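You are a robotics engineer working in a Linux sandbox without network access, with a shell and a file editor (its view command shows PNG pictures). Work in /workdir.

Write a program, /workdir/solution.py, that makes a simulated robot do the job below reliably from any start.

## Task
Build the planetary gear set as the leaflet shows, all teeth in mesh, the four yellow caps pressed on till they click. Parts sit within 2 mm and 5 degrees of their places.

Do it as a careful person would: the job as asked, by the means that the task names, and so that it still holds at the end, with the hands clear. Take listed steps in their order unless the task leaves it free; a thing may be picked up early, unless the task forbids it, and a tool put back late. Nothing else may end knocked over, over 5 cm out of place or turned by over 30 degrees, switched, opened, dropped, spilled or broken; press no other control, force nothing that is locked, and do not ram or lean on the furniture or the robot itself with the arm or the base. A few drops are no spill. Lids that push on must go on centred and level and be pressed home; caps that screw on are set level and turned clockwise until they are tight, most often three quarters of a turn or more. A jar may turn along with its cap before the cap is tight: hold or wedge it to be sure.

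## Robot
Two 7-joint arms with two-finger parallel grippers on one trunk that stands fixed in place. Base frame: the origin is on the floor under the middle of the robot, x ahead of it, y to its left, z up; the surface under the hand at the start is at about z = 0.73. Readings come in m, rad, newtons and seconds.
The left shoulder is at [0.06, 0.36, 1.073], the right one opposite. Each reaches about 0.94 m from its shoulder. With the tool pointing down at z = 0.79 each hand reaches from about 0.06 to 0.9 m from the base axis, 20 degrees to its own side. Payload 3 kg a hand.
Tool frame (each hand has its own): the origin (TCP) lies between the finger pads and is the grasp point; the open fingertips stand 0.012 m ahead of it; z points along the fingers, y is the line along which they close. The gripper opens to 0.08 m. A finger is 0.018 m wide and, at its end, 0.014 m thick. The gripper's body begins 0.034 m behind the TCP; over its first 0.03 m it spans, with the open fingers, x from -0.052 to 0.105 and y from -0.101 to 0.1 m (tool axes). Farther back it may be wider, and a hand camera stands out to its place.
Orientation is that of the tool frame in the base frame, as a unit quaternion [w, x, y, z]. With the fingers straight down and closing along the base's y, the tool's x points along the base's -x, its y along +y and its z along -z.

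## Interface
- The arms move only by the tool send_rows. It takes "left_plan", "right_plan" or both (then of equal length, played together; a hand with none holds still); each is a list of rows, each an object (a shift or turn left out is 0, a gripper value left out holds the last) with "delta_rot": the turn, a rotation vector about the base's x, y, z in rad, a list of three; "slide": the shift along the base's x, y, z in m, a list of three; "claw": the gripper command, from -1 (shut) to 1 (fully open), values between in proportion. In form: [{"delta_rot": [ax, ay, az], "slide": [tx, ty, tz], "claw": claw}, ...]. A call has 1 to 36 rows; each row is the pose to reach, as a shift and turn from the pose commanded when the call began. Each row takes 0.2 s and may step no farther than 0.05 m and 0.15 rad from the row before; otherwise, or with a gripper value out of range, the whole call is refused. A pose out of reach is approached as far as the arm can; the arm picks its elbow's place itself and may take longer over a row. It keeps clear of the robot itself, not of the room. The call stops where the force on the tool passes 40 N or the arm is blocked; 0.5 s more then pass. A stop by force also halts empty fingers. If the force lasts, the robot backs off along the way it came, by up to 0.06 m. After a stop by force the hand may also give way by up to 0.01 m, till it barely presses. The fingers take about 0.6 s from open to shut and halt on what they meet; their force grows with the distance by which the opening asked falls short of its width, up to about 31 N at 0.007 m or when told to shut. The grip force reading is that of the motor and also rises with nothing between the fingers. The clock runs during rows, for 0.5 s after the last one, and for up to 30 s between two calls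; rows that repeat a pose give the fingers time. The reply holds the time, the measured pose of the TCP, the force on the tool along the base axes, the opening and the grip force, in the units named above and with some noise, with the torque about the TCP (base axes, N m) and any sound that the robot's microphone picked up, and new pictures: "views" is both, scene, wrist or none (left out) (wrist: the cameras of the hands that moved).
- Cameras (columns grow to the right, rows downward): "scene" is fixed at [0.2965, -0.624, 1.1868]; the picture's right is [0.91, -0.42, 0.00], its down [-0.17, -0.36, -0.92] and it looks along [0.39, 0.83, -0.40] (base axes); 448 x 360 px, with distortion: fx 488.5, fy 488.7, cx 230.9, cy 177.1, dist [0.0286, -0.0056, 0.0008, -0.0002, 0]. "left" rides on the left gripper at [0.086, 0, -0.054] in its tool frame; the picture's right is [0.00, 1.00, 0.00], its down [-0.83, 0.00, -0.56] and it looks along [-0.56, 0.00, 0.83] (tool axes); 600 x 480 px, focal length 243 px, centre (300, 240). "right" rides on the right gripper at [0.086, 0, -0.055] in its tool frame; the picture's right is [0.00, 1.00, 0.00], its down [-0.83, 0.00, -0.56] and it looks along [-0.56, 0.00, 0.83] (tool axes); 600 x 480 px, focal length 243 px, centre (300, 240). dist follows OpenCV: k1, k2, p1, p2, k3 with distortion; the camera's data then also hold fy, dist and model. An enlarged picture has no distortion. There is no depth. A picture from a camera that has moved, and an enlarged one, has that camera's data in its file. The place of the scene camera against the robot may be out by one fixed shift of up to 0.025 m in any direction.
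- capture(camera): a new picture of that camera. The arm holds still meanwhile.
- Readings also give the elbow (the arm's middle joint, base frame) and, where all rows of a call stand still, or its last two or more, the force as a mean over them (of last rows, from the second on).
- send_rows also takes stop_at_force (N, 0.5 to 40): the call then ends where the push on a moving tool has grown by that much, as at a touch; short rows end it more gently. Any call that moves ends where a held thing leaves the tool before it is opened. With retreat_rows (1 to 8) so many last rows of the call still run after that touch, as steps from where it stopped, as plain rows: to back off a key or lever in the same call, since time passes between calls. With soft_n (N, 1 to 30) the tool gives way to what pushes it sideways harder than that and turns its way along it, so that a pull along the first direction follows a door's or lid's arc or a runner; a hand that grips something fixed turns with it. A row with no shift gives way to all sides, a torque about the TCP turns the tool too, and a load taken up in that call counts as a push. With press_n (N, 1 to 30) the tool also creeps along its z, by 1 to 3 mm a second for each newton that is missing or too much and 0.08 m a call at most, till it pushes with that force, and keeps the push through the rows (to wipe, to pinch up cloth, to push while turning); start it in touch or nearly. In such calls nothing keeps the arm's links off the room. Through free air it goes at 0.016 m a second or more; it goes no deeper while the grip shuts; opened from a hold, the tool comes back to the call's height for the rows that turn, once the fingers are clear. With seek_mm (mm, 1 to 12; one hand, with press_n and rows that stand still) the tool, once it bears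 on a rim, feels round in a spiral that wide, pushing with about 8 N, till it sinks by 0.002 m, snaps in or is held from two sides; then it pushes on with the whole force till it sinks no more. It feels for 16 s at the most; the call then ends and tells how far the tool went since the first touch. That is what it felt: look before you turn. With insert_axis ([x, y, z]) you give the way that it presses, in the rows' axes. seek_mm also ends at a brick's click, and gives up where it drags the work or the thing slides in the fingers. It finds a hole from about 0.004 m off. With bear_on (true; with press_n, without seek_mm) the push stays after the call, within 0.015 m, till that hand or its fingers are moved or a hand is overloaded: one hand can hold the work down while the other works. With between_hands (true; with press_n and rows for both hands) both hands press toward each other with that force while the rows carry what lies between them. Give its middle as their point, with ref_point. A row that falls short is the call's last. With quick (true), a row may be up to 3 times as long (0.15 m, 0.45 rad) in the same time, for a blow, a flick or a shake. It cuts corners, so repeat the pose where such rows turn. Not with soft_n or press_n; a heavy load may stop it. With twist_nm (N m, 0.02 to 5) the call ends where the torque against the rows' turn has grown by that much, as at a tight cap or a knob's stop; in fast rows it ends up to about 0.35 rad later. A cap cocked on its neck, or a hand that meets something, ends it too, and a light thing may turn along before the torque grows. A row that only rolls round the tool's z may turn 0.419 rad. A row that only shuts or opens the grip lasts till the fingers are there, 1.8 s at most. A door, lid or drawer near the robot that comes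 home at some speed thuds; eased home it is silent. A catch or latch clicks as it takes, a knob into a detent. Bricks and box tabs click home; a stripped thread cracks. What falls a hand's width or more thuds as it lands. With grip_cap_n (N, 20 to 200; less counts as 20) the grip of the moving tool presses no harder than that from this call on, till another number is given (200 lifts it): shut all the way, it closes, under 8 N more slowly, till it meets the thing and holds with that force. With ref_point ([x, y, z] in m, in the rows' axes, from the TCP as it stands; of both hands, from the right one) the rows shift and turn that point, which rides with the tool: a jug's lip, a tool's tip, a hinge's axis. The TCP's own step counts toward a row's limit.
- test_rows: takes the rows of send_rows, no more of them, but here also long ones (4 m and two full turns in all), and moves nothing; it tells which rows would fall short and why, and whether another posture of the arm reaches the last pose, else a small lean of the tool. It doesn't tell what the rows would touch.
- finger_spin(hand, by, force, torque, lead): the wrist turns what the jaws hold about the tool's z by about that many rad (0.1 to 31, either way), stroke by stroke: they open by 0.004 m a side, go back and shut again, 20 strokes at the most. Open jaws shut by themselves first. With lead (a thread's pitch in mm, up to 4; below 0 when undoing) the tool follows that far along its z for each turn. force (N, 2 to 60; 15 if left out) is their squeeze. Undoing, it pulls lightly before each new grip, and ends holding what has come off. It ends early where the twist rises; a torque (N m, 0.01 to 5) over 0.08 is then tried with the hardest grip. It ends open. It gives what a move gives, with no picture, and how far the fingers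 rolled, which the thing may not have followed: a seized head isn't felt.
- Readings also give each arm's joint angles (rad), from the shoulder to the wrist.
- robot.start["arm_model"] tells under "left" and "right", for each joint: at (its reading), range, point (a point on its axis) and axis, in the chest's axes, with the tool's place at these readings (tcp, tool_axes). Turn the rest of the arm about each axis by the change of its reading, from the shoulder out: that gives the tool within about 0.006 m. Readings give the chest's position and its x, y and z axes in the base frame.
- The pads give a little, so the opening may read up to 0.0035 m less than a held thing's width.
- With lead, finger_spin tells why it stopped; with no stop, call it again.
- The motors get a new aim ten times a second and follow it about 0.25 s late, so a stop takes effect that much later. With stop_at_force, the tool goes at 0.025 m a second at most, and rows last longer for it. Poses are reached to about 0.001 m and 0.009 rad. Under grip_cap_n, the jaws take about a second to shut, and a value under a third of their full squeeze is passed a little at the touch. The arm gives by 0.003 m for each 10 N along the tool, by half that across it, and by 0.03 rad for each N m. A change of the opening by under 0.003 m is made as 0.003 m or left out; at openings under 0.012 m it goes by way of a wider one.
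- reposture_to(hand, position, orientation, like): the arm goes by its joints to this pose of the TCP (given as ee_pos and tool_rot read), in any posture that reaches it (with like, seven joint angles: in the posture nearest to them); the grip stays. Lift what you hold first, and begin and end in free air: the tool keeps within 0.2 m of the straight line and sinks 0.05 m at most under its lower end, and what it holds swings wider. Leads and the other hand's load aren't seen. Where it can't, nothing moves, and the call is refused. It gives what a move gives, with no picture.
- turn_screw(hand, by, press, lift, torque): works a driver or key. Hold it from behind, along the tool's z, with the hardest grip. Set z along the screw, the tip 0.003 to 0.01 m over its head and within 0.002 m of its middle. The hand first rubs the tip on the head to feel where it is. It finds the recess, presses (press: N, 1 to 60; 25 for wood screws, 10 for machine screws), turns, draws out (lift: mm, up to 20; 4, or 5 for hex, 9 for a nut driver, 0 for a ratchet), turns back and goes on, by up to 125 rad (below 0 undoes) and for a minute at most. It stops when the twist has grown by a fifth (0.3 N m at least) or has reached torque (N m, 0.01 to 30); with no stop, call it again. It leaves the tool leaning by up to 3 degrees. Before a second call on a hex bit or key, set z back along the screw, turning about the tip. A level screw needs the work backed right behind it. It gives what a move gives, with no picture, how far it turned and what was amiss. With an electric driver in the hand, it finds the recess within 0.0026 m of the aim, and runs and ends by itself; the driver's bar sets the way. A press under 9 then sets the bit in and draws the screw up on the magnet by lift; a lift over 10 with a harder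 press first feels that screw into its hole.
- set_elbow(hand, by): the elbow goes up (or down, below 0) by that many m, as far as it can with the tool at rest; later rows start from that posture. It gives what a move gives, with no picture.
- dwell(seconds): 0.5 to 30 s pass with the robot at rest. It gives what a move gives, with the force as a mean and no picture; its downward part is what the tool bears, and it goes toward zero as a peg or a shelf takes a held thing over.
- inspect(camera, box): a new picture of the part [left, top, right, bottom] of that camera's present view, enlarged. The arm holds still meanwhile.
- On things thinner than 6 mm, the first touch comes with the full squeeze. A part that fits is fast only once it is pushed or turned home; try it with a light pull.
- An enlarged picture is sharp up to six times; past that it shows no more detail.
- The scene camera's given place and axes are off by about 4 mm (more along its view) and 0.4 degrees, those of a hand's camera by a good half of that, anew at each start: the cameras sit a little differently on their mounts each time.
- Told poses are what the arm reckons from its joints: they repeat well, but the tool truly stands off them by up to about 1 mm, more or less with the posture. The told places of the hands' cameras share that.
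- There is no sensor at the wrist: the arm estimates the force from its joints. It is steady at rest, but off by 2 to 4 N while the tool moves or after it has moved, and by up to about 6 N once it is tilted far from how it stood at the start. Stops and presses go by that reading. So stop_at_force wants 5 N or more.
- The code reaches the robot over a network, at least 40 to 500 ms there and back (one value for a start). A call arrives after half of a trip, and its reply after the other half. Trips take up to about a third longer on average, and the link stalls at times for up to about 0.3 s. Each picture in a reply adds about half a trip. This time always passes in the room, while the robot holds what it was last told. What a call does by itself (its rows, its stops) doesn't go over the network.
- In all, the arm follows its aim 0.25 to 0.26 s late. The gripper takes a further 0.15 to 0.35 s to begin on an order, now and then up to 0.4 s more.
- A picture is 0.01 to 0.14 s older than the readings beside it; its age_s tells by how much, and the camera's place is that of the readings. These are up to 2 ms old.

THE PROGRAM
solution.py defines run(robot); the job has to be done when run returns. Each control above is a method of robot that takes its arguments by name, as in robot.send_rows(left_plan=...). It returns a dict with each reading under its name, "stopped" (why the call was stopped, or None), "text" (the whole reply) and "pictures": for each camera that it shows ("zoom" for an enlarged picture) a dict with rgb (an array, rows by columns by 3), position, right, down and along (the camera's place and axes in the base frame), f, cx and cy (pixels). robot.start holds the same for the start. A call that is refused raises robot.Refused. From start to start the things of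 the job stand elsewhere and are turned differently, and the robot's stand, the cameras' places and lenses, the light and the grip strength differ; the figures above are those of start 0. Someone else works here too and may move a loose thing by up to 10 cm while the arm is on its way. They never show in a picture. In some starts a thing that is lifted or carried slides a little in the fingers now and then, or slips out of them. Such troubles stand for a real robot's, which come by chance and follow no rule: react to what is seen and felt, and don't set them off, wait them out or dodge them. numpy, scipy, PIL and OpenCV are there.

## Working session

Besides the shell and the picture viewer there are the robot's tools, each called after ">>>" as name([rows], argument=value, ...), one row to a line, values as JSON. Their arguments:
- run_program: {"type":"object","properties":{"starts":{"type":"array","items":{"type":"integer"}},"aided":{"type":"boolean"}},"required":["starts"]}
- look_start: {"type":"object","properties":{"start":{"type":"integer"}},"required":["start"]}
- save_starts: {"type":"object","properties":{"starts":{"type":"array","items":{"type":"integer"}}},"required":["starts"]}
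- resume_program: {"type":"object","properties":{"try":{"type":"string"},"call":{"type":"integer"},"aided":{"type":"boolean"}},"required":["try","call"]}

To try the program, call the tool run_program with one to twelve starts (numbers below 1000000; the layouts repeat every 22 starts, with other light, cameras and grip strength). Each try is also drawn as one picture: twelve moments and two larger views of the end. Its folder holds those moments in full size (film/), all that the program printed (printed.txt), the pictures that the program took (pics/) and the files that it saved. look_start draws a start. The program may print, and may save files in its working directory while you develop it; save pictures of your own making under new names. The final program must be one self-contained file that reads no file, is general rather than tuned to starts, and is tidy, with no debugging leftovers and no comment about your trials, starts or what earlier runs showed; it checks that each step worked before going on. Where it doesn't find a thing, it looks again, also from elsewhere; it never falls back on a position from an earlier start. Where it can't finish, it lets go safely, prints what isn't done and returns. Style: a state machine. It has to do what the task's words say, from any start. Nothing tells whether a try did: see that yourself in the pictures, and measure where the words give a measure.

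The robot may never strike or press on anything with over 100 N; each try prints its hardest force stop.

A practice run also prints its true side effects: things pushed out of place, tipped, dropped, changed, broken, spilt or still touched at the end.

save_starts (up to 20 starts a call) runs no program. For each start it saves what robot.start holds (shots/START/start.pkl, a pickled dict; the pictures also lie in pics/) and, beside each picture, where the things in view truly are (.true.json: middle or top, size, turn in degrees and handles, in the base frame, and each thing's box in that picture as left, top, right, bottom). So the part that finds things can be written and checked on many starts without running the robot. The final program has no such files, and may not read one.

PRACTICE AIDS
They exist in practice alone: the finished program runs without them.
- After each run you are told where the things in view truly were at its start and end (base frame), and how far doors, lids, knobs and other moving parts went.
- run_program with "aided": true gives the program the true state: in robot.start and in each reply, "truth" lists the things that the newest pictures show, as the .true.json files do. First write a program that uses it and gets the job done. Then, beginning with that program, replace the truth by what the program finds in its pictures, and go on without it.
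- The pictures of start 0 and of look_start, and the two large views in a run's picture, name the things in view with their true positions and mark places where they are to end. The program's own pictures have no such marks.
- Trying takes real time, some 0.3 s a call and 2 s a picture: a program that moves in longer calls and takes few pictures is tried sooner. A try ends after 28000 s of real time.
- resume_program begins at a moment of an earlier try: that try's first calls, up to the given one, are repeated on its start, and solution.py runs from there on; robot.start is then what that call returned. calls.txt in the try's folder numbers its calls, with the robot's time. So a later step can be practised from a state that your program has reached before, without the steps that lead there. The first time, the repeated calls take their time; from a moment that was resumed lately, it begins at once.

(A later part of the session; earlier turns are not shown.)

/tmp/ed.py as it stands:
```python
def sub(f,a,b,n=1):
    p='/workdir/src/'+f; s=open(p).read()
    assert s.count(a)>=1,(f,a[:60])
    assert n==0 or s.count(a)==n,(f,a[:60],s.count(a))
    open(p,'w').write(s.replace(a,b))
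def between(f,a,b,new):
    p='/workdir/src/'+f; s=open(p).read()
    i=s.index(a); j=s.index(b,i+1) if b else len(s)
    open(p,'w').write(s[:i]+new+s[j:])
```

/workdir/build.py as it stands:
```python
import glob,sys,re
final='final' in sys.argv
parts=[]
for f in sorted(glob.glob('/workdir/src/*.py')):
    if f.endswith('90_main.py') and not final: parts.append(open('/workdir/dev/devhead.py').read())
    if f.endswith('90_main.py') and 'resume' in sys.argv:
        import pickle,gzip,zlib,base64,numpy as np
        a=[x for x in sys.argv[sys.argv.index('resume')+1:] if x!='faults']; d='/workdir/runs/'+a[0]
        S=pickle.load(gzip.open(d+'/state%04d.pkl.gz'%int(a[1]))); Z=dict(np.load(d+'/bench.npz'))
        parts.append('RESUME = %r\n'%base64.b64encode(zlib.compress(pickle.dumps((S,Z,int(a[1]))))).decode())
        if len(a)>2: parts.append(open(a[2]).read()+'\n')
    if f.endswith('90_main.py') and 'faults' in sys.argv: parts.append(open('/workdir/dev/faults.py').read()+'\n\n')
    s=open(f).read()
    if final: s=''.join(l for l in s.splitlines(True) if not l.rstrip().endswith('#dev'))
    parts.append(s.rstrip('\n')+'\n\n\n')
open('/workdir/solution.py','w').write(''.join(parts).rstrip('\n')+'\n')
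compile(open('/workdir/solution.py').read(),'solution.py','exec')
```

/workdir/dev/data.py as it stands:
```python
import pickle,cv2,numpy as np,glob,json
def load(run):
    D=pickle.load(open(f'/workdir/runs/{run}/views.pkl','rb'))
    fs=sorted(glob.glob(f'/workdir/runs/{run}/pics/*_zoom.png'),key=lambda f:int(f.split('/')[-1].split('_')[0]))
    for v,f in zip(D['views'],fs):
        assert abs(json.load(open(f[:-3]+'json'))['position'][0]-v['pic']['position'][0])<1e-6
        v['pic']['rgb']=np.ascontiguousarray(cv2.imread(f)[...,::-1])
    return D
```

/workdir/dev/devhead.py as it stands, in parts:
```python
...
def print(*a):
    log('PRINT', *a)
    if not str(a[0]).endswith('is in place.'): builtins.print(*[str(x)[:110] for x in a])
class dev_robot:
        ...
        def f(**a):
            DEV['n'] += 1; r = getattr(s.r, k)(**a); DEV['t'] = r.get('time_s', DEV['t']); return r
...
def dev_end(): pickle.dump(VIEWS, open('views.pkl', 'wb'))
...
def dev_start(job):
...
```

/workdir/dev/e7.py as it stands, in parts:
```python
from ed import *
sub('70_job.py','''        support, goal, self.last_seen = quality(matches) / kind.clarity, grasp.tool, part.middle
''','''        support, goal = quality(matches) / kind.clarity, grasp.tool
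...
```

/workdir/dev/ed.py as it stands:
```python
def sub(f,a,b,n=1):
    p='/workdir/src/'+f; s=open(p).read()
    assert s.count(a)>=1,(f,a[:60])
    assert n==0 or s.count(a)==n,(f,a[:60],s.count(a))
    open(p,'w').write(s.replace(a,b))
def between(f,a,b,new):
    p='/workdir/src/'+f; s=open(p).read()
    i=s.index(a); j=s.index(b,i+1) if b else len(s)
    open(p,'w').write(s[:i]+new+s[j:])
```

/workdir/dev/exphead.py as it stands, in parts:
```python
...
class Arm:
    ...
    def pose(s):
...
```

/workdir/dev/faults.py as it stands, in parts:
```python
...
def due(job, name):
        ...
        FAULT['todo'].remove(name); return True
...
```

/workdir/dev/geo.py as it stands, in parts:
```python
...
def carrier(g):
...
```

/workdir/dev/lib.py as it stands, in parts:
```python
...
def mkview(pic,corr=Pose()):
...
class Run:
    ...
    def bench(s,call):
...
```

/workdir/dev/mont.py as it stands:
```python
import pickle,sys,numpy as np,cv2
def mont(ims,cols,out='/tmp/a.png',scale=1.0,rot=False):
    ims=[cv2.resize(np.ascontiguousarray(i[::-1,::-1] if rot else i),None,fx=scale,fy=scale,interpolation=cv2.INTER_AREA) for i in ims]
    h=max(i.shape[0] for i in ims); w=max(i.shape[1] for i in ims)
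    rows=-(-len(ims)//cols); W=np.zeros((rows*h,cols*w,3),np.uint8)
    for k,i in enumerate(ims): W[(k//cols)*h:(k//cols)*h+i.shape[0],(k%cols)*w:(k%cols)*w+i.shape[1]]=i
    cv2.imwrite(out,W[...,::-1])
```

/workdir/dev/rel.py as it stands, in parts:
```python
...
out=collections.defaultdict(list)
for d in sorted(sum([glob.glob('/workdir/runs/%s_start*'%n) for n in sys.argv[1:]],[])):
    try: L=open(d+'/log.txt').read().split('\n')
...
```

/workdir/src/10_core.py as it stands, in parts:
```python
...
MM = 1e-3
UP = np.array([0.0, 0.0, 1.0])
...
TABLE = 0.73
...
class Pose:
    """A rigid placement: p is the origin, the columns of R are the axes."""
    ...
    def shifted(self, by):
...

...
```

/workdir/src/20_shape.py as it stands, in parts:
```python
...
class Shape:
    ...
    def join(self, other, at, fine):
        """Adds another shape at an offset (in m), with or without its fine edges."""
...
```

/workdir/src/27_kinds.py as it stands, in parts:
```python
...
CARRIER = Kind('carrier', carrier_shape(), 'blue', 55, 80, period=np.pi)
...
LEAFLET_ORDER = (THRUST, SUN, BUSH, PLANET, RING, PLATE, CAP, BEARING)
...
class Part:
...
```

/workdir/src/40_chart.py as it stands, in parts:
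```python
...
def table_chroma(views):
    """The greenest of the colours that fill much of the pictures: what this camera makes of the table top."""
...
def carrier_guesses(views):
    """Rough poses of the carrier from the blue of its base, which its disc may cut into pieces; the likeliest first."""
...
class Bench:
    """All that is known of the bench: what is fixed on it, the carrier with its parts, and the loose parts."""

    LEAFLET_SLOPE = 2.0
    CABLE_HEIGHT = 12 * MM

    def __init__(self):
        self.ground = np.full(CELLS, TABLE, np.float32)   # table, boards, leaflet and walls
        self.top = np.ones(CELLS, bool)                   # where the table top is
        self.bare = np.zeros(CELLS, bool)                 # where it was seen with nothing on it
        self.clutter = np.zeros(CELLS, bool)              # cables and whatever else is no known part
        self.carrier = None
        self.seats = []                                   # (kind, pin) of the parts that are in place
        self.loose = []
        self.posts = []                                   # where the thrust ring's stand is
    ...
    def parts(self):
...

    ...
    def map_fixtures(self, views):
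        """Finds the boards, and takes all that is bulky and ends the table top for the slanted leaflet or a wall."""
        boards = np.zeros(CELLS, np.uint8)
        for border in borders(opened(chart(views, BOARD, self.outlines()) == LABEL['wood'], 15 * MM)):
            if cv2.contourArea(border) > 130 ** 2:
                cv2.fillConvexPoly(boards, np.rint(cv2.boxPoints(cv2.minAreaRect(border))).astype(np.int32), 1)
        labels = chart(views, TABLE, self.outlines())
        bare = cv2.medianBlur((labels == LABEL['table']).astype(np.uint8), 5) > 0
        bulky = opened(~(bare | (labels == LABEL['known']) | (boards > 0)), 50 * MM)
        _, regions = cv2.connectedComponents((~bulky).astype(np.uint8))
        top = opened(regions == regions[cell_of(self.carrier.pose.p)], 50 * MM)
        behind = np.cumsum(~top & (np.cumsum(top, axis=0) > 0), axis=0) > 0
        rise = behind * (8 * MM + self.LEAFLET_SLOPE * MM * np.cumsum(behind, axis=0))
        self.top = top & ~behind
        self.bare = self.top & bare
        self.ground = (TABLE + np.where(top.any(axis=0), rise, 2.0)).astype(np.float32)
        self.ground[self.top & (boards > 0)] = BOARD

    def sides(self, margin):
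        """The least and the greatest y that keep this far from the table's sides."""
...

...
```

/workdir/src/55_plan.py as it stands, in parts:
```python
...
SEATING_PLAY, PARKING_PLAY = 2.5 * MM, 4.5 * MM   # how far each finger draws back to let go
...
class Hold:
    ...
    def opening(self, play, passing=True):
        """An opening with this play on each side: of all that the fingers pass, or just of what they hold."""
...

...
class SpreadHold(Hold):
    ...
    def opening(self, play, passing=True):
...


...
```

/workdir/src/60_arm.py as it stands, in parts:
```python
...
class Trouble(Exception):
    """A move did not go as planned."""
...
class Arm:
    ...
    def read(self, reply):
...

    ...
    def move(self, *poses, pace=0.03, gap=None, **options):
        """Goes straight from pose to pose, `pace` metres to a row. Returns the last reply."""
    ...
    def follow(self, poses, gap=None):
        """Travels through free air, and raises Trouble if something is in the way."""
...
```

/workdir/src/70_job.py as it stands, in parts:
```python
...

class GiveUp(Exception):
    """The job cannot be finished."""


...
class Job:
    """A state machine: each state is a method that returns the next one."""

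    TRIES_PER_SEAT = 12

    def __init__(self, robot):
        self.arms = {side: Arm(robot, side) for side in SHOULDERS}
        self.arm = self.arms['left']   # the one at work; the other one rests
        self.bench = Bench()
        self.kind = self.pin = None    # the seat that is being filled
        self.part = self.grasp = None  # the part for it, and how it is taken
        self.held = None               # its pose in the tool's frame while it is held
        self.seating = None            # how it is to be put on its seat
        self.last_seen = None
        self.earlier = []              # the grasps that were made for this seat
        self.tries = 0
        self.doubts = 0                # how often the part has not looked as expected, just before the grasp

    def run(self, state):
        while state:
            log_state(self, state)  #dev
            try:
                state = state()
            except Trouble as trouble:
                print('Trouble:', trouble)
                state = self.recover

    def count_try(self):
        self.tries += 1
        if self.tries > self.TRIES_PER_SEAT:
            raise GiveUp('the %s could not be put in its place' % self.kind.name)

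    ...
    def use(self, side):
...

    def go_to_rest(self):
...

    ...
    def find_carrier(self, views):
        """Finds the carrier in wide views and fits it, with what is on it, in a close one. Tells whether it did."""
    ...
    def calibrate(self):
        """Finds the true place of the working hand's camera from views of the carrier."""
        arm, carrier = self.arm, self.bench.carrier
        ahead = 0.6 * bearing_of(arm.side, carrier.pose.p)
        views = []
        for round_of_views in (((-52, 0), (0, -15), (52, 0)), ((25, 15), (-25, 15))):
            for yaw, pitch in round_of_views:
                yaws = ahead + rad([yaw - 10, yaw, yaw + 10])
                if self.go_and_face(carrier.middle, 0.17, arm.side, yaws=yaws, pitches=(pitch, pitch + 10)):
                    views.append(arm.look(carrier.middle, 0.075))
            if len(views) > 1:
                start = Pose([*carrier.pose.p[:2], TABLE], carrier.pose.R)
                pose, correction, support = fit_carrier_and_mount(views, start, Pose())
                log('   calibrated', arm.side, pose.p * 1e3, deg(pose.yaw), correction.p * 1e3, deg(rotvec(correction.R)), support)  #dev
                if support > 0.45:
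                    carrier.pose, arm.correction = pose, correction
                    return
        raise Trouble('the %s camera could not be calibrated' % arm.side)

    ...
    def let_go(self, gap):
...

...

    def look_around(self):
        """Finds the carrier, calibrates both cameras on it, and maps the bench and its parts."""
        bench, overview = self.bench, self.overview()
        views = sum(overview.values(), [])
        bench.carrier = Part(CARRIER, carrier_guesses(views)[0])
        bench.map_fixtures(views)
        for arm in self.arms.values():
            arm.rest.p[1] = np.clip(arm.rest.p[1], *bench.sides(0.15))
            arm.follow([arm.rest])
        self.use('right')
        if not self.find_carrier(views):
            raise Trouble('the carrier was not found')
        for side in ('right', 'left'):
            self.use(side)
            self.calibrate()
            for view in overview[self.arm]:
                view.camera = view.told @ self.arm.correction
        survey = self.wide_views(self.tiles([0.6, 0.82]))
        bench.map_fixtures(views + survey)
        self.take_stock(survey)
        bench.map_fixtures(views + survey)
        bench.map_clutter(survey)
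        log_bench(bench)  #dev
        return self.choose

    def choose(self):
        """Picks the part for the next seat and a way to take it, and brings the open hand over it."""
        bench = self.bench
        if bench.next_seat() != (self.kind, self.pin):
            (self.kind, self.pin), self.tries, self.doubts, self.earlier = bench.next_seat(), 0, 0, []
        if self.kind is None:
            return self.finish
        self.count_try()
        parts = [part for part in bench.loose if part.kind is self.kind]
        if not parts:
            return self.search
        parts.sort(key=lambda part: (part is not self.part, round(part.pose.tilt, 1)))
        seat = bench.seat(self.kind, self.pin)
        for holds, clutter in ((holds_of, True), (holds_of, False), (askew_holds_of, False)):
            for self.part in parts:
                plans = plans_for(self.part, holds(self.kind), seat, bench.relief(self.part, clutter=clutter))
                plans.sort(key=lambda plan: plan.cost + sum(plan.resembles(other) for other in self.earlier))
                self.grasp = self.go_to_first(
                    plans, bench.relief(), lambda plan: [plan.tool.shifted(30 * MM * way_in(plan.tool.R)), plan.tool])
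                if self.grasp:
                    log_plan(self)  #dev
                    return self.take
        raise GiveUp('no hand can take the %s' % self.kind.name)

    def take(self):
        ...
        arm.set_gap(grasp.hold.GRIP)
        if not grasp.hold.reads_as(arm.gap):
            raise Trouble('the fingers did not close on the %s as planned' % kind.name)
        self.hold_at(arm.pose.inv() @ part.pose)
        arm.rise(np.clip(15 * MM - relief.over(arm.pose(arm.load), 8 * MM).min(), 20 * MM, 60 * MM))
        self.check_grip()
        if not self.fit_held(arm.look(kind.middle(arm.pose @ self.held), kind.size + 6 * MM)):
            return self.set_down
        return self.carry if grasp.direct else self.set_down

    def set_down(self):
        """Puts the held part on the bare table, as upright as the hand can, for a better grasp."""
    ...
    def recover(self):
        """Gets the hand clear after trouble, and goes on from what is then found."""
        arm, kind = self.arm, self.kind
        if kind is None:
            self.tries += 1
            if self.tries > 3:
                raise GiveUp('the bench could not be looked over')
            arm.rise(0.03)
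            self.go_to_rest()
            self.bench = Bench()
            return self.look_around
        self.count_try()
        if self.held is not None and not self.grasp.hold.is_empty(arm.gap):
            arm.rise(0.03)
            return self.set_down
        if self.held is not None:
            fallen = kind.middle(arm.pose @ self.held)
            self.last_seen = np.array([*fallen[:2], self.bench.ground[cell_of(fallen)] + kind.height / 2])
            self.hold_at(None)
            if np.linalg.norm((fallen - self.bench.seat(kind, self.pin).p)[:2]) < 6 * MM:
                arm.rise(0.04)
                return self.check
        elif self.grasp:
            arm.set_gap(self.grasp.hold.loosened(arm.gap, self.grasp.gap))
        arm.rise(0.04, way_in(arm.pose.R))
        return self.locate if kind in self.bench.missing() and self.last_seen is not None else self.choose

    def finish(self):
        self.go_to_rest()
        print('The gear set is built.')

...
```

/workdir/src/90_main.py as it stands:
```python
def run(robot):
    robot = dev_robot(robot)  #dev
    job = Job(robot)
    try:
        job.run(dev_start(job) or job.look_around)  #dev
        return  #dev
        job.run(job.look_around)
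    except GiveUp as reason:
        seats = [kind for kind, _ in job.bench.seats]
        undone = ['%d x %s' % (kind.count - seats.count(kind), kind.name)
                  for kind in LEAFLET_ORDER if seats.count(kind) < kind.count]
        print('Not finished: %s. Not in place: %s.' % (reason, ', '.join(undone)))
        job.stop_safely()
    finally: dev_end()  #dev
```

```bash
cd /workdir; cat dev/lib.py | head -60; grep -n "== choose bush\|Trouble\|PRINT\|== search\|== set_down\|== locate\|test" runs/033_start89/log.txt | head -70; diff <(cut -d' ' -f1-4 runs/032_start89/calls.txt) <(cut -d' ' -f1-4 runs/033_start89/calls.txt) | head -10
```

```text
import os; os.environ['OPENBLAS_NUM_THREADS']='1'; os.environ['OMP_NUM_THREADS']='1'
import sys,pickle,glob,time
sys.path.insert(0,'/workdir/dev')
for _f in sorted(glob.glob('/workdir/src/[0-8]*.py')): exec(compile(open(_f).read(),_f,'exec'))
cv2.setNumThreads(1)
def log(*a): print(*a)
from mont import mont
from data import load
np.set_printoptions(precision=2,suppress=True,linewidth=200)
def mkview(pic,corr=Pose()):
    M=np.array([pic['right'],pic['down'],pic['along']]).T; u,_,vt=np.linalg.svd(M)
    return View(pic['rgb'],pic['f'],(pic['cx']-.5,pic['cy']-.5),Pose(pic['position'],u@vt),corr)
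def overlay(v,shape,pose,hidden=None,fine=True,z=1):
    m=Matches(v,shape,pose,1.5,hidden,fine); im=cv2.resize(v.rgb,None,fx=z,fy=z,interpolation=cv2.INTER_CUBIC)
    for p,w in zip(m.pixels,m.weight):
        cv2.circle(im,tuple(np.round(((p+.5)*z-.5)*8).astype(int)),8,(0,255,0) if w>0.25 else (255,0,255),-1,cv2.LINE_AA,3)
    return im
KN=dict(thrust=THRUST,sun=SUN,bush=BUSH,planet=PLANET,ring=RING,plate=PLATE,cap=CAP,bearing=BEARING,carrier=CARRIER)
TN={'thrust ring':THRUST,'sun gear':SUN,'flanged bush':BUSH,'planet gear':PLANET,'ring gear':RING,'carrier plate':PLATE,'retaining cap':CAP,'pilot bearing':BEARING,'planet carrier':CARRIER}
KINDS=LEAFLET_ORDER
RUNS=[r.split('/')[-1] for r in sorted(glob.glob('/workdir/runs/00[56]*'))]

import gzip,json
from PIL import Image
class Run:
    def __init__(s,name):
        s.dir='/workdir/runs/'+name; s.V=pickle.load(open(s.dir+'/views.pkl','rb')); s.files=sorted(glob.glob(s.dir+'/pics/*_zoom.png'),key=lambda f:int(f.split('/')[-1].split('_')[0]))
    def view(s,i):
        m=s.V[i]; v=View(np.array(Image.open(s.files[i]).convert('RGB')),m['f'],m['centre'],Pose(*m['told']),Pose(*m['corr']),m['tc']); v.tool=Pose(*m['tool']); v.gap=m['gap']; return v
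    def hidden(s,i,*things): return hidden_by(*things)
    def drawn(s,i,which=None):
        im=s.view(i).rgb.copy()
        for k,f in enumerate(s.V[i]['fits']):
            if which is None or k in which:
                for p,w in zip(f['pixels'],f['weight']): cv2.circle(im,tuple(np.round(p*8).astype(int)),8,(0,255,0) if w>0.25 else (255,0,255),-1,cv2.LINE_AA,3)
        return im
    def fit(s,i,name):
        return [Pose(*f['pose']) for f in s.V[i]['fits'] if f['kind'].startswith(name)][-1]
    def bench(s,call):
        f=[f for f in sorted(glob.glob(s.dir+'/state*.gz')) if int(f[-11:-7])<=call][-1]; return bench_from(pickle.load(gzip.open(f)),np.load(s.dir+'/bench.npz'))
BYNAME={k.name:k for k in LEAFLET_ORDER}
def bench_from(S,Z):
    B=Bench(); B.ground,B.top,B.bare=Z['ground'],Z['top'],Z['bare']; B.carrier=Part(CARRIER,Pose(*S['carrier'])); B.seats=[(BYNAME[k],p) for k,p in S['seats']]
    B.loose=[Part(BYNAME[k],Pose(*p)) for k,p in S['loose']]; B.posts=S['posts']; B.mesh=S.get('mesh',0j); B.clutter=np.unpackbits(S['clutter'])[:CELLS[0]*CELLS[1]].reshape(CELLS)>0; return B
159:PRINT The thrust ring is in place.
193:PRINT The sun gear is in place.
229:PRINT The bush is in place.
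230:== choose bush 3 call 219 t 298.7 rt 420
259:PRINT The bush is in place.
260:== choose bush 0 call 237 t 321.7 rt 456
298:PRINT The bush is in place.
299:== choose bush 2 call 260 t 349.7 rt 504
328:PRINT The bush is in place.
329:== choose bush 1 call 278 t 372.9 rt 541
361:PRINT The planet gear is in place.
399:PRINT The planet gear is in place.
437:PRINT The planet gear is in place.
478:PRINT The planet gear is in place.
525:PRINT The ring gear is in place.
557:PRINT The carrier plate is in place.
589:PRINT The cap is in place.
601:== set_down cap 0 call 434 t 609.2 rt 949
608:== locate cap 0 call 440 t 620.2 rt 969
626:== set_down cap 0 call 455 t 634.9 rt 988
634:== locate cap 0 call 462 t 646.8 rt 1008
676:PRINT The cap is in place.
689:== set_down cap 2 call 502 t 709.8 rt 1111
698:== locate cap 2 call 510 t 724.0 rt 1132
716:== set_down cap 2 call 525 t 739.6 rt 1152
724:== locate cap 2 call 532 t 750.2 rt 1167
759:PRINT The cap is in place.
766:== locate cap 1 call 559 t 790.5 rt 1233
786:== set_down cap 1 call 576 t 816.4 rt 1266
794:== locate cap 1 call 583 t 827.3 rt 1284
813:== set_down cap 1 call 599 t 846.8 rt 1310
822:== locate cap 1 call 607 t 859.9 rt 1330
859:PRINT The cap is in place.
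885:PRINT The pilot bearing is in place.
889:PRINT The gear set is built.
7,10c7,10
< 7 8.7 s send_rows
< 8 10.5 s send_rows
< 9 10.5 s inspect
< 10 12.3 s send_rows
---
> 7 8.8 s send_rows
> 8 10.6 s send_rows
> 9 10.6 s inspect
> 10 12.2 s send_rows
```

```bash
cd /workdir; python3 - <<'E'
import numpy as np, cv2
Z=np.load('runs/033_start89/bench.npz')
g=Z['ground']; 
im=np.clip((g-0.73)/0.4,0,1)**0.4*255
im=cv2.applyColorMap(im.astype(np.uint8),cv2.COLORMAP_VIRIDIS)
im[Z['bare']]=(60,120,60)
def c(x,y): return (int((y+0.8)*1000),int((x-0.1)*1000))
cv2.circle(im,c(0.758,-0.226),8,(0,0,255),-1); cv2.circle(im,c(0.67,0.085),55,(255,255,255),2)
cv2.imwrite('dev/o1.png',cv2.resize(im[::-1,::-1],None,fx=0.6,fy=0.6,interpolation=cv2.INTER_AREA))
E
```

```text
(no output)
```

View /workdir/dev/o1.png

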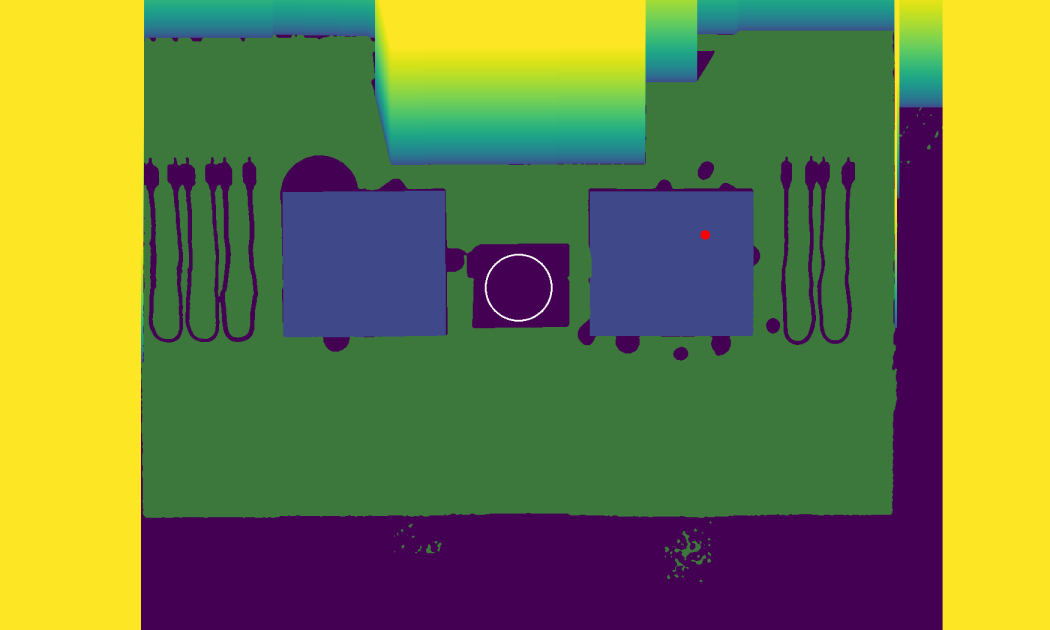

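```bash
cd /workdir/dev; cat > rb89.py <<'E'
from lib import *
R=Run('033_start89'); B=R.bench(140)
files=sorted(glob.glob('/workdir/runs/032_start89/pics/*_zoom.png'),key=lambda f:int(f.split('/')[-1].split('_')[0]))
for i in range(0,26):
    j=json.load(open(files[i][:-4]+'.json')); m=R.V[i]
    print(i,m['side'],round(m['f']),round(j['f']),np.round(m['told'][0],3),j['position'],[f['tag'][:12] for f in m['fits']])
E
python3 rb89.py; sed -n 1,3p ../runs/033_start89/log.txt | cut -c1-100
```

```text
== look_around None None call 0 t 0 rt 0
 #1 l t2 p [ 379.8  359.9 1029.6] e [-0.2 -0.1 -0.4] 0.3 F [-0.8, -0.1, -0.8] gap 80.0/0N el 28/388 
 #2 r t4 p [ 380.2 -359.4 1029.7] e [ 0.2  0.6 -0.3] 0.2 F [-0.7, -0.2, -0.1] gap 80.0/0N el 17/-377Traceback (most recent call last):
  File "/workdir/dev/rb89.py", line 2, in <module>
    R=Run('033_start89'); B=R.bench(140)
                            ~~~~~~~^^^^^
  File "/workdir/dev/lib.py", line 40, in bench
    f=[f for f in sorted(glob.glob(s.dir+'/state*.gz')) if int(f[-11:-7])<=call][-1]; return bench_from(pickle.load(gzip.open(f)),np.load(s.dir+'/bench.npz'))
      ~~~~~~~~~~~~~~~~~~~~~~~~~~~~~~~~~~~~~~~~~~~~~~~~~~~~~~~~~~~~~~~~~~~~~~~~~~^^^^
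IndexError: list index out of range
```

```bash
cd /workdir/dev; sed -i 's/R.bench(140)/R.bench(200)/' rb89.py; python3 rb89.py
```

```text
0 left 243 243 [0.31 0.36 1.1 ] [0.3115, 0.3596, 1.1049] []
1 left 243 243 [0.45 0.27 1.06] [0.4528, 0.2703, 1.0615] []
2 right 243 243 [ 0.31 -0.36  1.11] [0.3111, -0.3612, 1.1067] []
3 right 243 243 [ 0.46 -0.27  1.06] [0.4537, -0.271, 1.0621] []
4 right 417 417 [0.63 0.1  0.97] [0.6297, 0.1004, 0.9662] ['find carrier']
5 right 471 471 [0.64 0.1  0.94] [0.6413, 0.1009, 0.9374] []
6 right 541 541 [0.61 0.07 0.93] [0.6135, 0.0729, 0.9288] []
7 right 541 541 [0.64 0.02 0.93] [0.6395, 0.0194, 0.9251] []
8 left 471 471 [0.65 0.11 0.94] [0.6501, 0.1129, 0.9371] []
9 left 471 471 [0.65 0.09 0.94] [0.6517, 0.0922, 0.9382] []
10 left 471 471 [0.64 0.07 0.94] [0.6404, 0.068, 0.9363] []
11 left 389 389 [0.74 0.44 0.98] [0.7399, 0.4417, 0.9838] []
12 left 389 389 [0.56 0.46 0.99] [0.5588, 0.4622, 0.9964] []
13 left 389 389 [0.56 0.25 1.  ] [0.5597, 0.2564, 0.9955] []
14 left 389 389 [0.74 0.23 0.98] [0.7402, 0.2317, 0.9847] []
15 left 389 389 [0.68 0.07 0.96] [0.6852, 0.0711, 0.963] []
16 left 389 389 [0.55 0.07 1.  ] [0.5523, 0.0709, 0.9958] []
17 right 389 389 [ 0.55 -0.14  1.  ] [0.5537, -0.1373, 0.9968] []
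18 right 389 389 [ 0.73 -0.14  0.98] [0.7278, -0.1383, 0.9835] []
19 right 389 389 [ 0.73 -0.35  0.98] [0.7271, -0.3464, 0.9837] []
20 right 389 389 [ 0.55 -0.35  1.  ] [0.5533, -0.3446, 0.9965] []
21 left 487 487 [0.79 0.45 0.92] [0.7934, 0.4506, 0.9246] ['examine hove']
22 left 541 541 [0.78 0.35 0.91] [0.7824, 0.3526, 0.9088] ['examine hove']
23 left 562 562 [0.79 0.26 0.91] [0.7888, 0.266, 0.9071] ['examine hove']
24 left 730 730 [0.69 0.19 0.91] [0.6861, 0.1851, 0.9087] ['examine hove']
25 left 859 859 [0.55 0.39 0.9 ] [0.5497, 0.3883, 0.8968] ['examine hove']
```

```bash
cd /workdir/dev; cat > rb89.py <<'E'
from lib import *
R=Run('033_start89'); B=R.bench(160)
files=sorted(glob.glob('/workdir/runs/032_start89/pics/*_zoom.png'),key=lambda f:int(f.split('/')[-1].split('_')[0]))
corr={m['side']:Pose(*m['corr']) for m in R.V[:40]}
views=[]
for i in [0,1,2,3]+list(range(11,21)):
    j=json.load(open(files[i][:-4]+'.json')); j['rgb']=np.array(Image.open(files[i]).convert('RGB')); s=R.V[i]['side']
    v=mkview(j,corr[s]); v.side=s
    if i<4: v.rgb=v.rgb[:300]
    views.append(v)
for s in corr:
    tc=table_chroma([v for v in views[:4] if v.side==s])
    for v in views:
        if v.side==s: v.table_chroma=tc
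B.map_fixtures(views)
def draw(B):
    g=B.ground; im=np.clip((g-0.73)/0.4,0,1)**0.4*255
    im=cv2.applyColorMap(im.astype(np.uint8),cv2.COLORMAP_VIRIDIS); im[B.top&(g<0.731)]=(90,70,70); im[B.bare]=(60,120,60)
    return cv2.resize(im[::-1,::-1],None,fx=0.6,fy=0.6,interpolation=cv2.INTER_AREA)
cv2.imwrite('o1.png',draw(B))
E
python3 rb89.py
```

```text
(no output)
```

View /workdir/dev/o1.png

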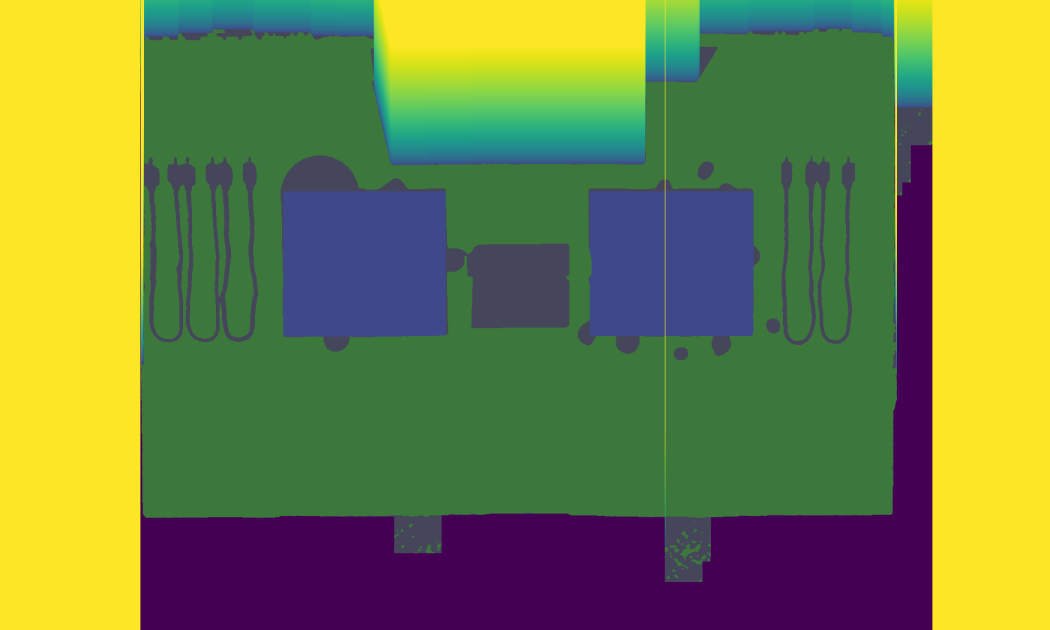

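```bash
cd /workdir/dev; python3 - <<'E'
from ed import *
sub('40_chart.py',"""        behind = np.cumsum(~top & (np.cumsum(top, axis=0) > 0), axis=0) > 0
        rise = behind * (8 * MM + self.LEAFLET_SLOPE * MM * np.cumsum(behind, axis=0))
        self.top = top & ~behind
        self.bare = self.top & bare
        self.ground = (TABLE + np.where(top.any(axis=0), rise, 2.0)).astype(np.float32)
""","""        past_front = np.cumsum(top, axis=0) * MM > self.FRONT_STRIP
        behind = np.cumsum(~top & past_front, axis=0) > 0
        rise = behind * (8 * MM + self.LEAFLET_SLOPE * MM * np.cumsum(behind, axis=0))
        self.top = top & ~behind & past_front[-1]
        self.bare = self.top & bare
        self.ground = (TABLE + np.where(past_front[-1], rise, 2.0)).astype(np.float32)
""")
sub('40_chart.py',"""    CABLE_HEIGHT = 12 * MM
""","""    CABLE_HEIGHT = 12 * MM
    FRONT_STRIP = 0.25   # this much table top lies before anything that ends it; a patch of floor is shorter
""")
sub('70_job.py',"""class GiveUp(Exception):
    \"\"\"The job cannot be finished.\"\"\"
""","""class Stuck(Exception):
    \"\"\"The job cannot go on from what is known of the bench.\"\"\"
""")
sub('70_job.py',"GiveUp","Stuck",0)
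sub('70_job.py',"""    TRIES_PER_SEAT = 12
""","""    TRIES_PER_SEAT, FRESH_STARTS = 12, 3
""")
sub('70_job.py',"""        self.tries = 0
        self.doubts = 0 ""","""        self.tries = self.fresh_starts = 0
        self.doubts = 0 """)
sub('70_job.py',"""                state = self.recover

""","""                state = self.recover
            except Stuck as reason:
                print('Stuck:', reason)
                state = self.start_afresh

""")
between('70_job.py',"    def look_around(self):","        survey = self.wide_views",'''    def look_around(self):
        """Finds the carrier, calibrates both cameras on it while it is bare, and maps the bench and its parts."""
        bench, overview = self.bench, self.overview()
        views = sum(overview.values(), [])
        if not bench.seats:
            bench.carrier = Part(CARRIER, carrier_guesses(views)[0])
        bench.map_fixtures(views)
        for arm in self.arms.values():
            arm.rest.p[1] = np.clip(arm.rest.p[1], *bench.sides(0.15))
            arm.follow([arm.rest])
        self.use('right')
        if not self.find_carrier(views):
            raise Stuck('the carrier was not found')
        for side in () if bench.seats else ('right', 'left'):
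            self.use(side)
            self.calibrate()
            for view in overview[self.arm]:
                view.camera = view.told @ self.arm.correction
''')
sub('70_job.py',"raise Trouble('the %s camera could not be calibrated' % arm.side)","raise Stuck('the %s camera could not be calibrated' % arm.side)")
sub('70_job.py',"""                return self.carry
        raise Trouble('the carrier was not found')""","""                return self.carry
        raise Stuck('the carrier was not found')""")
between('70_job.py',"        if kind is None:\n            self.tries += 1","        self.count_try()\n        if self.held is not None and not","""        if kind is None:
            return self.start_afresh
""")
between('70_job.py',"    def finish(self):",None,'''    def start_afresh(self):
        """Empties the hand and takes it away; then forgets the loose parts, to look the whole bench over again."""
        arm = self.arm
        with contextlib.suppress(Stuck, Trouble):
            if self.held is not None:
                self.set_down()
        with contextlib.suppress(Trouble):
            if self.held is not None:
                arm.move(arm.pose.shifted(-UP * 0.3), pace=4 * MM, stop_at_force=10)
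                self.let_go(self.grasp.hold.opening(PARKING_PLAY))
            arm.rise(0.05)
            self.go_to_rest()
        self.kind, self.pin, self.bench.loose = None, None, []
        self.fresh_starts += 1
        return self.look_around if self.held is None and self.fresh_starts <= self.FRESH_STARTS else self.report

    def finish(self):
        self.go_to_rest()
        return self.report

    def report(self):
        seated = [kind for kind, _ in self.bench.seats]
        undone = ['%d x %s' % (kind.count - seated.count(kind), kind.name)
                  for kind in LEAFLET_ORDER if seated.count(kind) < kind.count]
        print('Not finished. Not in place: %s.' % ', '.join(undone) if undone else 'The gear set is built.')
''')
open('/workdir/src/90_main.py','w').write('''def run(robot):
    robot = dev_robot(robot)  #dev
    job = Job(robot)
    try: job.run(dev_start(job) or job.look_around)  #dev
    finally: dev_end()  #dev
    return  #dev
    job.run(job.look_around)
''')
E
cd ..; grep -n "GiveUp\|stop_safely" -r src dev/*.py | head; cat dev/faults.py; sed -n '/def overview/,/the states/p' src/70_job.py
```

```text
dev/e1.py:90:sub(J,'''        raise GiveUp('no hand can take the %s' % self.kind.name)
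dev/e1.py:100:            raise GiveUp('no hand can take the %s' % self.kind.name)
dev/e4.py:8:between(J,'        return self.shove\n','    def take(self)','''        raise GiveUp('no hand can take the %s' % self.kind.name)
dev/e7.py:32:sub('90_main.py','except (GiveUp, robot.Refused) as reason','except GiveUp as reason')
# fault injection for practice runs only
FAULT = {}
def faults_init(job):
    if FAULT: return
    import zlib
    rng = FAULT['rng'] = np.random.default_rng(zlib.crc32(DEV['robot'].start['pictures']['left']['rgb'].tobytes()) + int(job.arms['left'].pose.p[1] * 1e4) % 1000)
    names = FAULT_NAMES
    FAULT['todo'] = sorted({str(n) for n in rng.choice(names, FAULT_COUNT, replace=False)})
    FAULT['nth'] = int(rng.integers(4))
    print('FAULTS', ' '.join(FAULT['todo']), FAULT['nth'])
def due(job, name):
    if name in FAULT['todo'] and (job.kind.count == 1 or [k for k, _ in job.bench.seats].count(job.kind) >= FAULT['nth']):
        FAULT['todo'].remove(name); return True
_carry, _insert, _choose, _look_around = Job.carry, Job.insert, Job.choose, Job.look_around
def look_around(self):
    faults_init(self); return _look_around(self)
def carry(self):
    faults_init(self)
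    arm, kind, rng = self.arm, self.kind, FAULT['rng']; short = kind.name.replace('carrier ', '').replace('pilot ', '').split()[0]
    near = due(self, short + '@carrier'); far = not near and due(self, short + '@way')
    if near or far:
        relief = self.bench.relief(); gap = self.grasp.hold.opening(SEATING_PLAY, passing=False)
        o = seating_options(arm.side, kind, self.held, gap, self.bench.seat(kind, self.pin), relief)[0]
        route = arm.route(o.tool.shifted(UP * (CARRIER.height + 5 * MM - kind.seat)), relief)
        fine = [Pose(a.p + s * (b.p - a.p), a.R) for a, b in zip(route[:-1], route[1:]) for s in (0, .2, .4, .6, .8)] + route[-1:]
        D = np.array([np.linalg.norm((p.p - o.tool.p)[:2]) for p in fine])
        d = rng.uniform(8, 70) * MM if near else rng.uniform(0.1, max(D[0], 0.11))
        k = int(np.argmax(D < d)); arm.follow(route[:k // 5 + 1] + [fine[k]])
        print('DROP', short, 'at %.0f mm' % (D[k] * 1e3))
        arm.set_gap(self.grasp.hold.loosened(arm.gap, self.grasp.hold.opening(3.5 * MM))); arm.set_gap(self.grasp.hold.GRIP)
        raise Trouble('forced drop')
    return _carry(self)
def insert(self):
    arm, kind = self.arm, self.kind
    if kind is CAP and due(self, 'nopress'):
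        print('NOPRESS'); arm.move(self.seated_tool().shifted(UP * 2.5 * MM), pace=2.5 * MM, stop_at_force=6)
        self.let_go(self.seating.gap); arm.move(arm.pose.shifted(UP * 8 * MM), arm.pose.shifted(UP * (CARRIER.height + 25 * MM - kind.seat)), pace=8 * MM)
        return self.check
    return _insert(self)
def choose(self):
    faults_init(self)
    b = self.bench
    if 'push' in FAULT['todo'] and len(b.seats) >= 2 + 4 * FAULT['nth'] and self.held is None:
        FAULT['todo'].remove('push'); arm = self.arm; c = b.carrier.pose; rng = FAULT['rng']
        top = Pose(c.p + UP * 0.084, tool_axes(bearing_of(arm.side, c.p)))
        route = arm.route(top.shifted(UP * 0.03), b.relief())
        if route and arm.can_follow(route + [top]):
            arm.follow(route); arm.set_gap(0.03); arm.move(top, pace=5 * MM, stop_at_force=10); arm.set_gap(0)
            d = rng.uniform(0.02, 0.09); end = top.shifted([-d, 0, 0.002]).turned(UP * rng.uniform(-0.15, 0.15), top.p + [-d, 0, 0])
            arm.move(top.shifted(UP * 0.002), end, pace=5 * MM); arm.set_gap(0.03); arm.rise(0.08); print('PUSHED', round(d, 3))
    return _choose(self)
Job.carry, Job.insert, Job.choose, Job.look_around = carry, insert, choose, look_around
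FAULT_NAMES = ['thrust@carrier', 'bush@carrier', 'bush@way', 'planet@way', 'ring@carrier', 'plate@carrier', 'plate@way', 'cap@carrier', 'cap@way', 'bearing@way', 'nopress', 'nopress', 'push', 'push', 'push']
FAULT_COUNT = 3
    def overview(self):
        """Wide views of the table from high up, from more places if the carrier is not in the first ones."""
        views = {arm: [] for arm in self.arms.values()}
        for arm in views:
            arm.follow([arm.rest], gap=WIDE_OPEN)
        for stations in (((0.38, 0.36, -15), (0.55, 0.27, 15)), ((0.6, 0.1, 5), (0.5, 0.1, -5))):
            for arm, own in views.items():
                for x, y, pitch in stations:
                    arm.follow([Pose([x, np.copysign(y, arm.rest.p[1]), arm.rest.p[2]], tool_axes(0, rad(pitch)))])
                    own.append(arm.look_wide(full=True))
                arm.follow([arm.rest])
                arm.table_chroma = table_chroma(own)
                for view in own:
                    view.table_chroma = arm.table_chroma
            if carrier_guesses(sum(views.values(), [])):
                return views
        raise Stuck('the carrier was not found')

    # ---- the states
```

```bash
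cd /workdir/dev; python3 - <<'E'
from ed import *
sub('70_job.py',"""        if not bench.seats:
            bench.carrier = Part(CARRIER, carrier_guesses(views)[0])
""","""        guess = carrier_guesses(views)[0]
        bench.carrier = Part(CARRIER, Pose(guess.p, bench.carrier.pose.R) if bench.seats else guess)
""")
s=open('faults.py').read()
s=s.replace("""    near = due(self, short""","""    if due(self, short + '@stuck'):
        print('FORCED STUCK', short); raise Stuck('forced')
    near = due(self, short""")
s=s.replace("FAULT_COUNT = 3","FAULT_NAMES = ['thrust@stuck', 'bush@stuck', 'planet@stuck', 'ring@stuck', 'plate@stuck', 'cap@stuck', 'bearing@stuck', 'push']\nFAULT_COUNT = 3")
open('faults.py','w').write(s)
E
python3 rb89.py
cat > mapall.py <<'E'
from lib import *
from multiprocessing import Pool
def one(name):
    try:
        R=Run(name); st=sorted(glob.glob(R.dir+'/state*.gz'))[0]; B=R.bench(int(st[-11:-7])); old=B.ground.copy()
        corr={m['side']:Pose(*m['corr']) for m in R.V if m['call']<=int(st[-11:-7])}
        idx=[i for i,m in enumerate(R.V[:32]) if abs(m['f']-243)<2 and i<8 or abs(m['f']-389)<1.5 and not m['fits']]
        views=[]
        for i in idx:
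            v=R.view(i); v.camera=v.told@corr[R.V[i]['side']]; v.table_chroma=[m['tc'] for m in R.V if m['side']==R.V[i]['side']][-1]
            if abs(v.f-243)<2: v.rgb=v.rgb[:300]
            views.append(v)
        B.map_fixtures(views)
        def draw(g):
            im=cv2.applyColorMap((np.clip((g-0.73)/0.4,0,1)**0.4*255).astype(np.uint8),cv2.COLORMAP_VIRIDIS); return im
        im=draw(cv2.dilate(B.ground,np.ones((5,5),np.uint8))); im[B.top&(cv2.dilate(B.ground,np.ones((5,5),np.uint8))<0.731)]=(60,120,60)
        im=cv2.resize(im[::-1,::-1],None,fx=0.125,fy=0.125,interpolation=cv2.INTER_AREA); cv2.putText(im,name[-2:],(2,125),0,0.5,(0,0,255),1)
        return im
    except Exception as e:
        print(name,repr(e)); return np.zeros((131,219,3),np.uint8)
names=[d.split('/')[-1] for n in sys.argv[1:] for d in sorted(glob.glob('/workdir/runs/%s_start*'%n))]
ims=Pool(6).map(one,names)
while len(ims)%7: ims.append(np.zeros_like(ims[0]))
cv2.imwrite('o2.png',np.vstack([np.hstack(ims[i:i+7]) for i in range(0,len(ims),7)]))
E
nproc; time python3 mapall.py 015 025 029 030 033
```

```text
2
real	1m3.240s
user	1m58.588s
sys	0m4.441s
```

View /workdir/dev/o2.png

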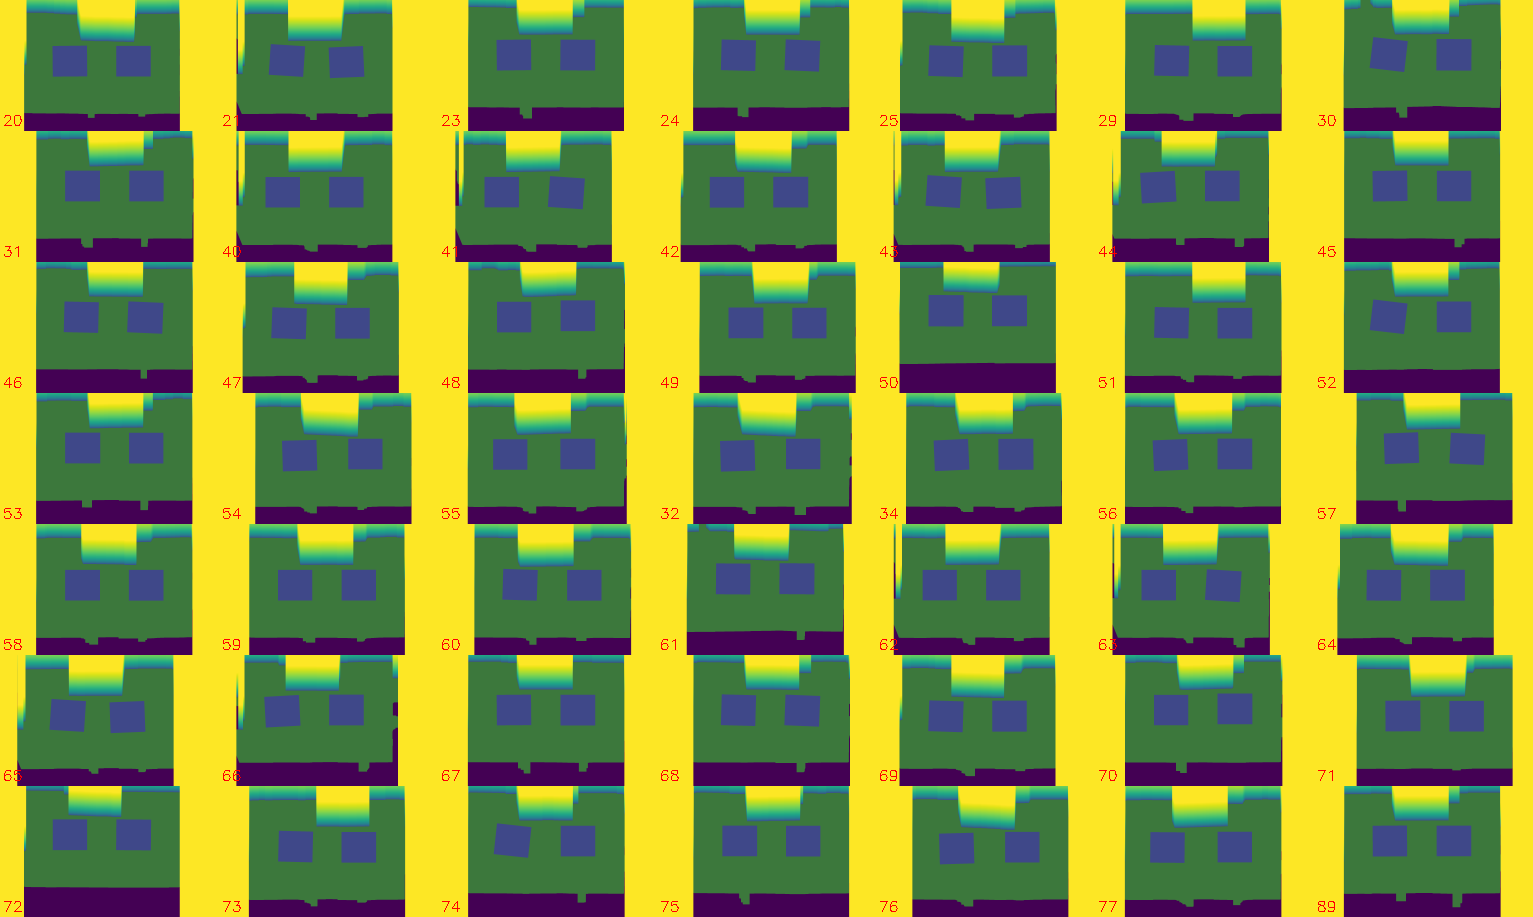

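View /workdir/dev/o1.png

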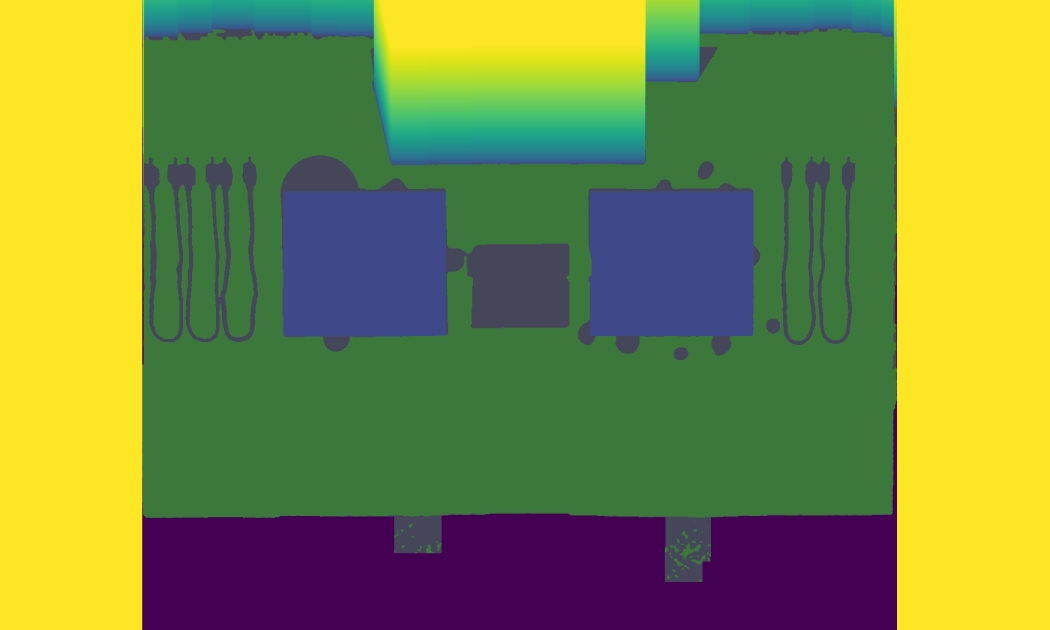

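```bash
cd /workdir; python3 build.py faults && echo ok
```

```text
ok
```

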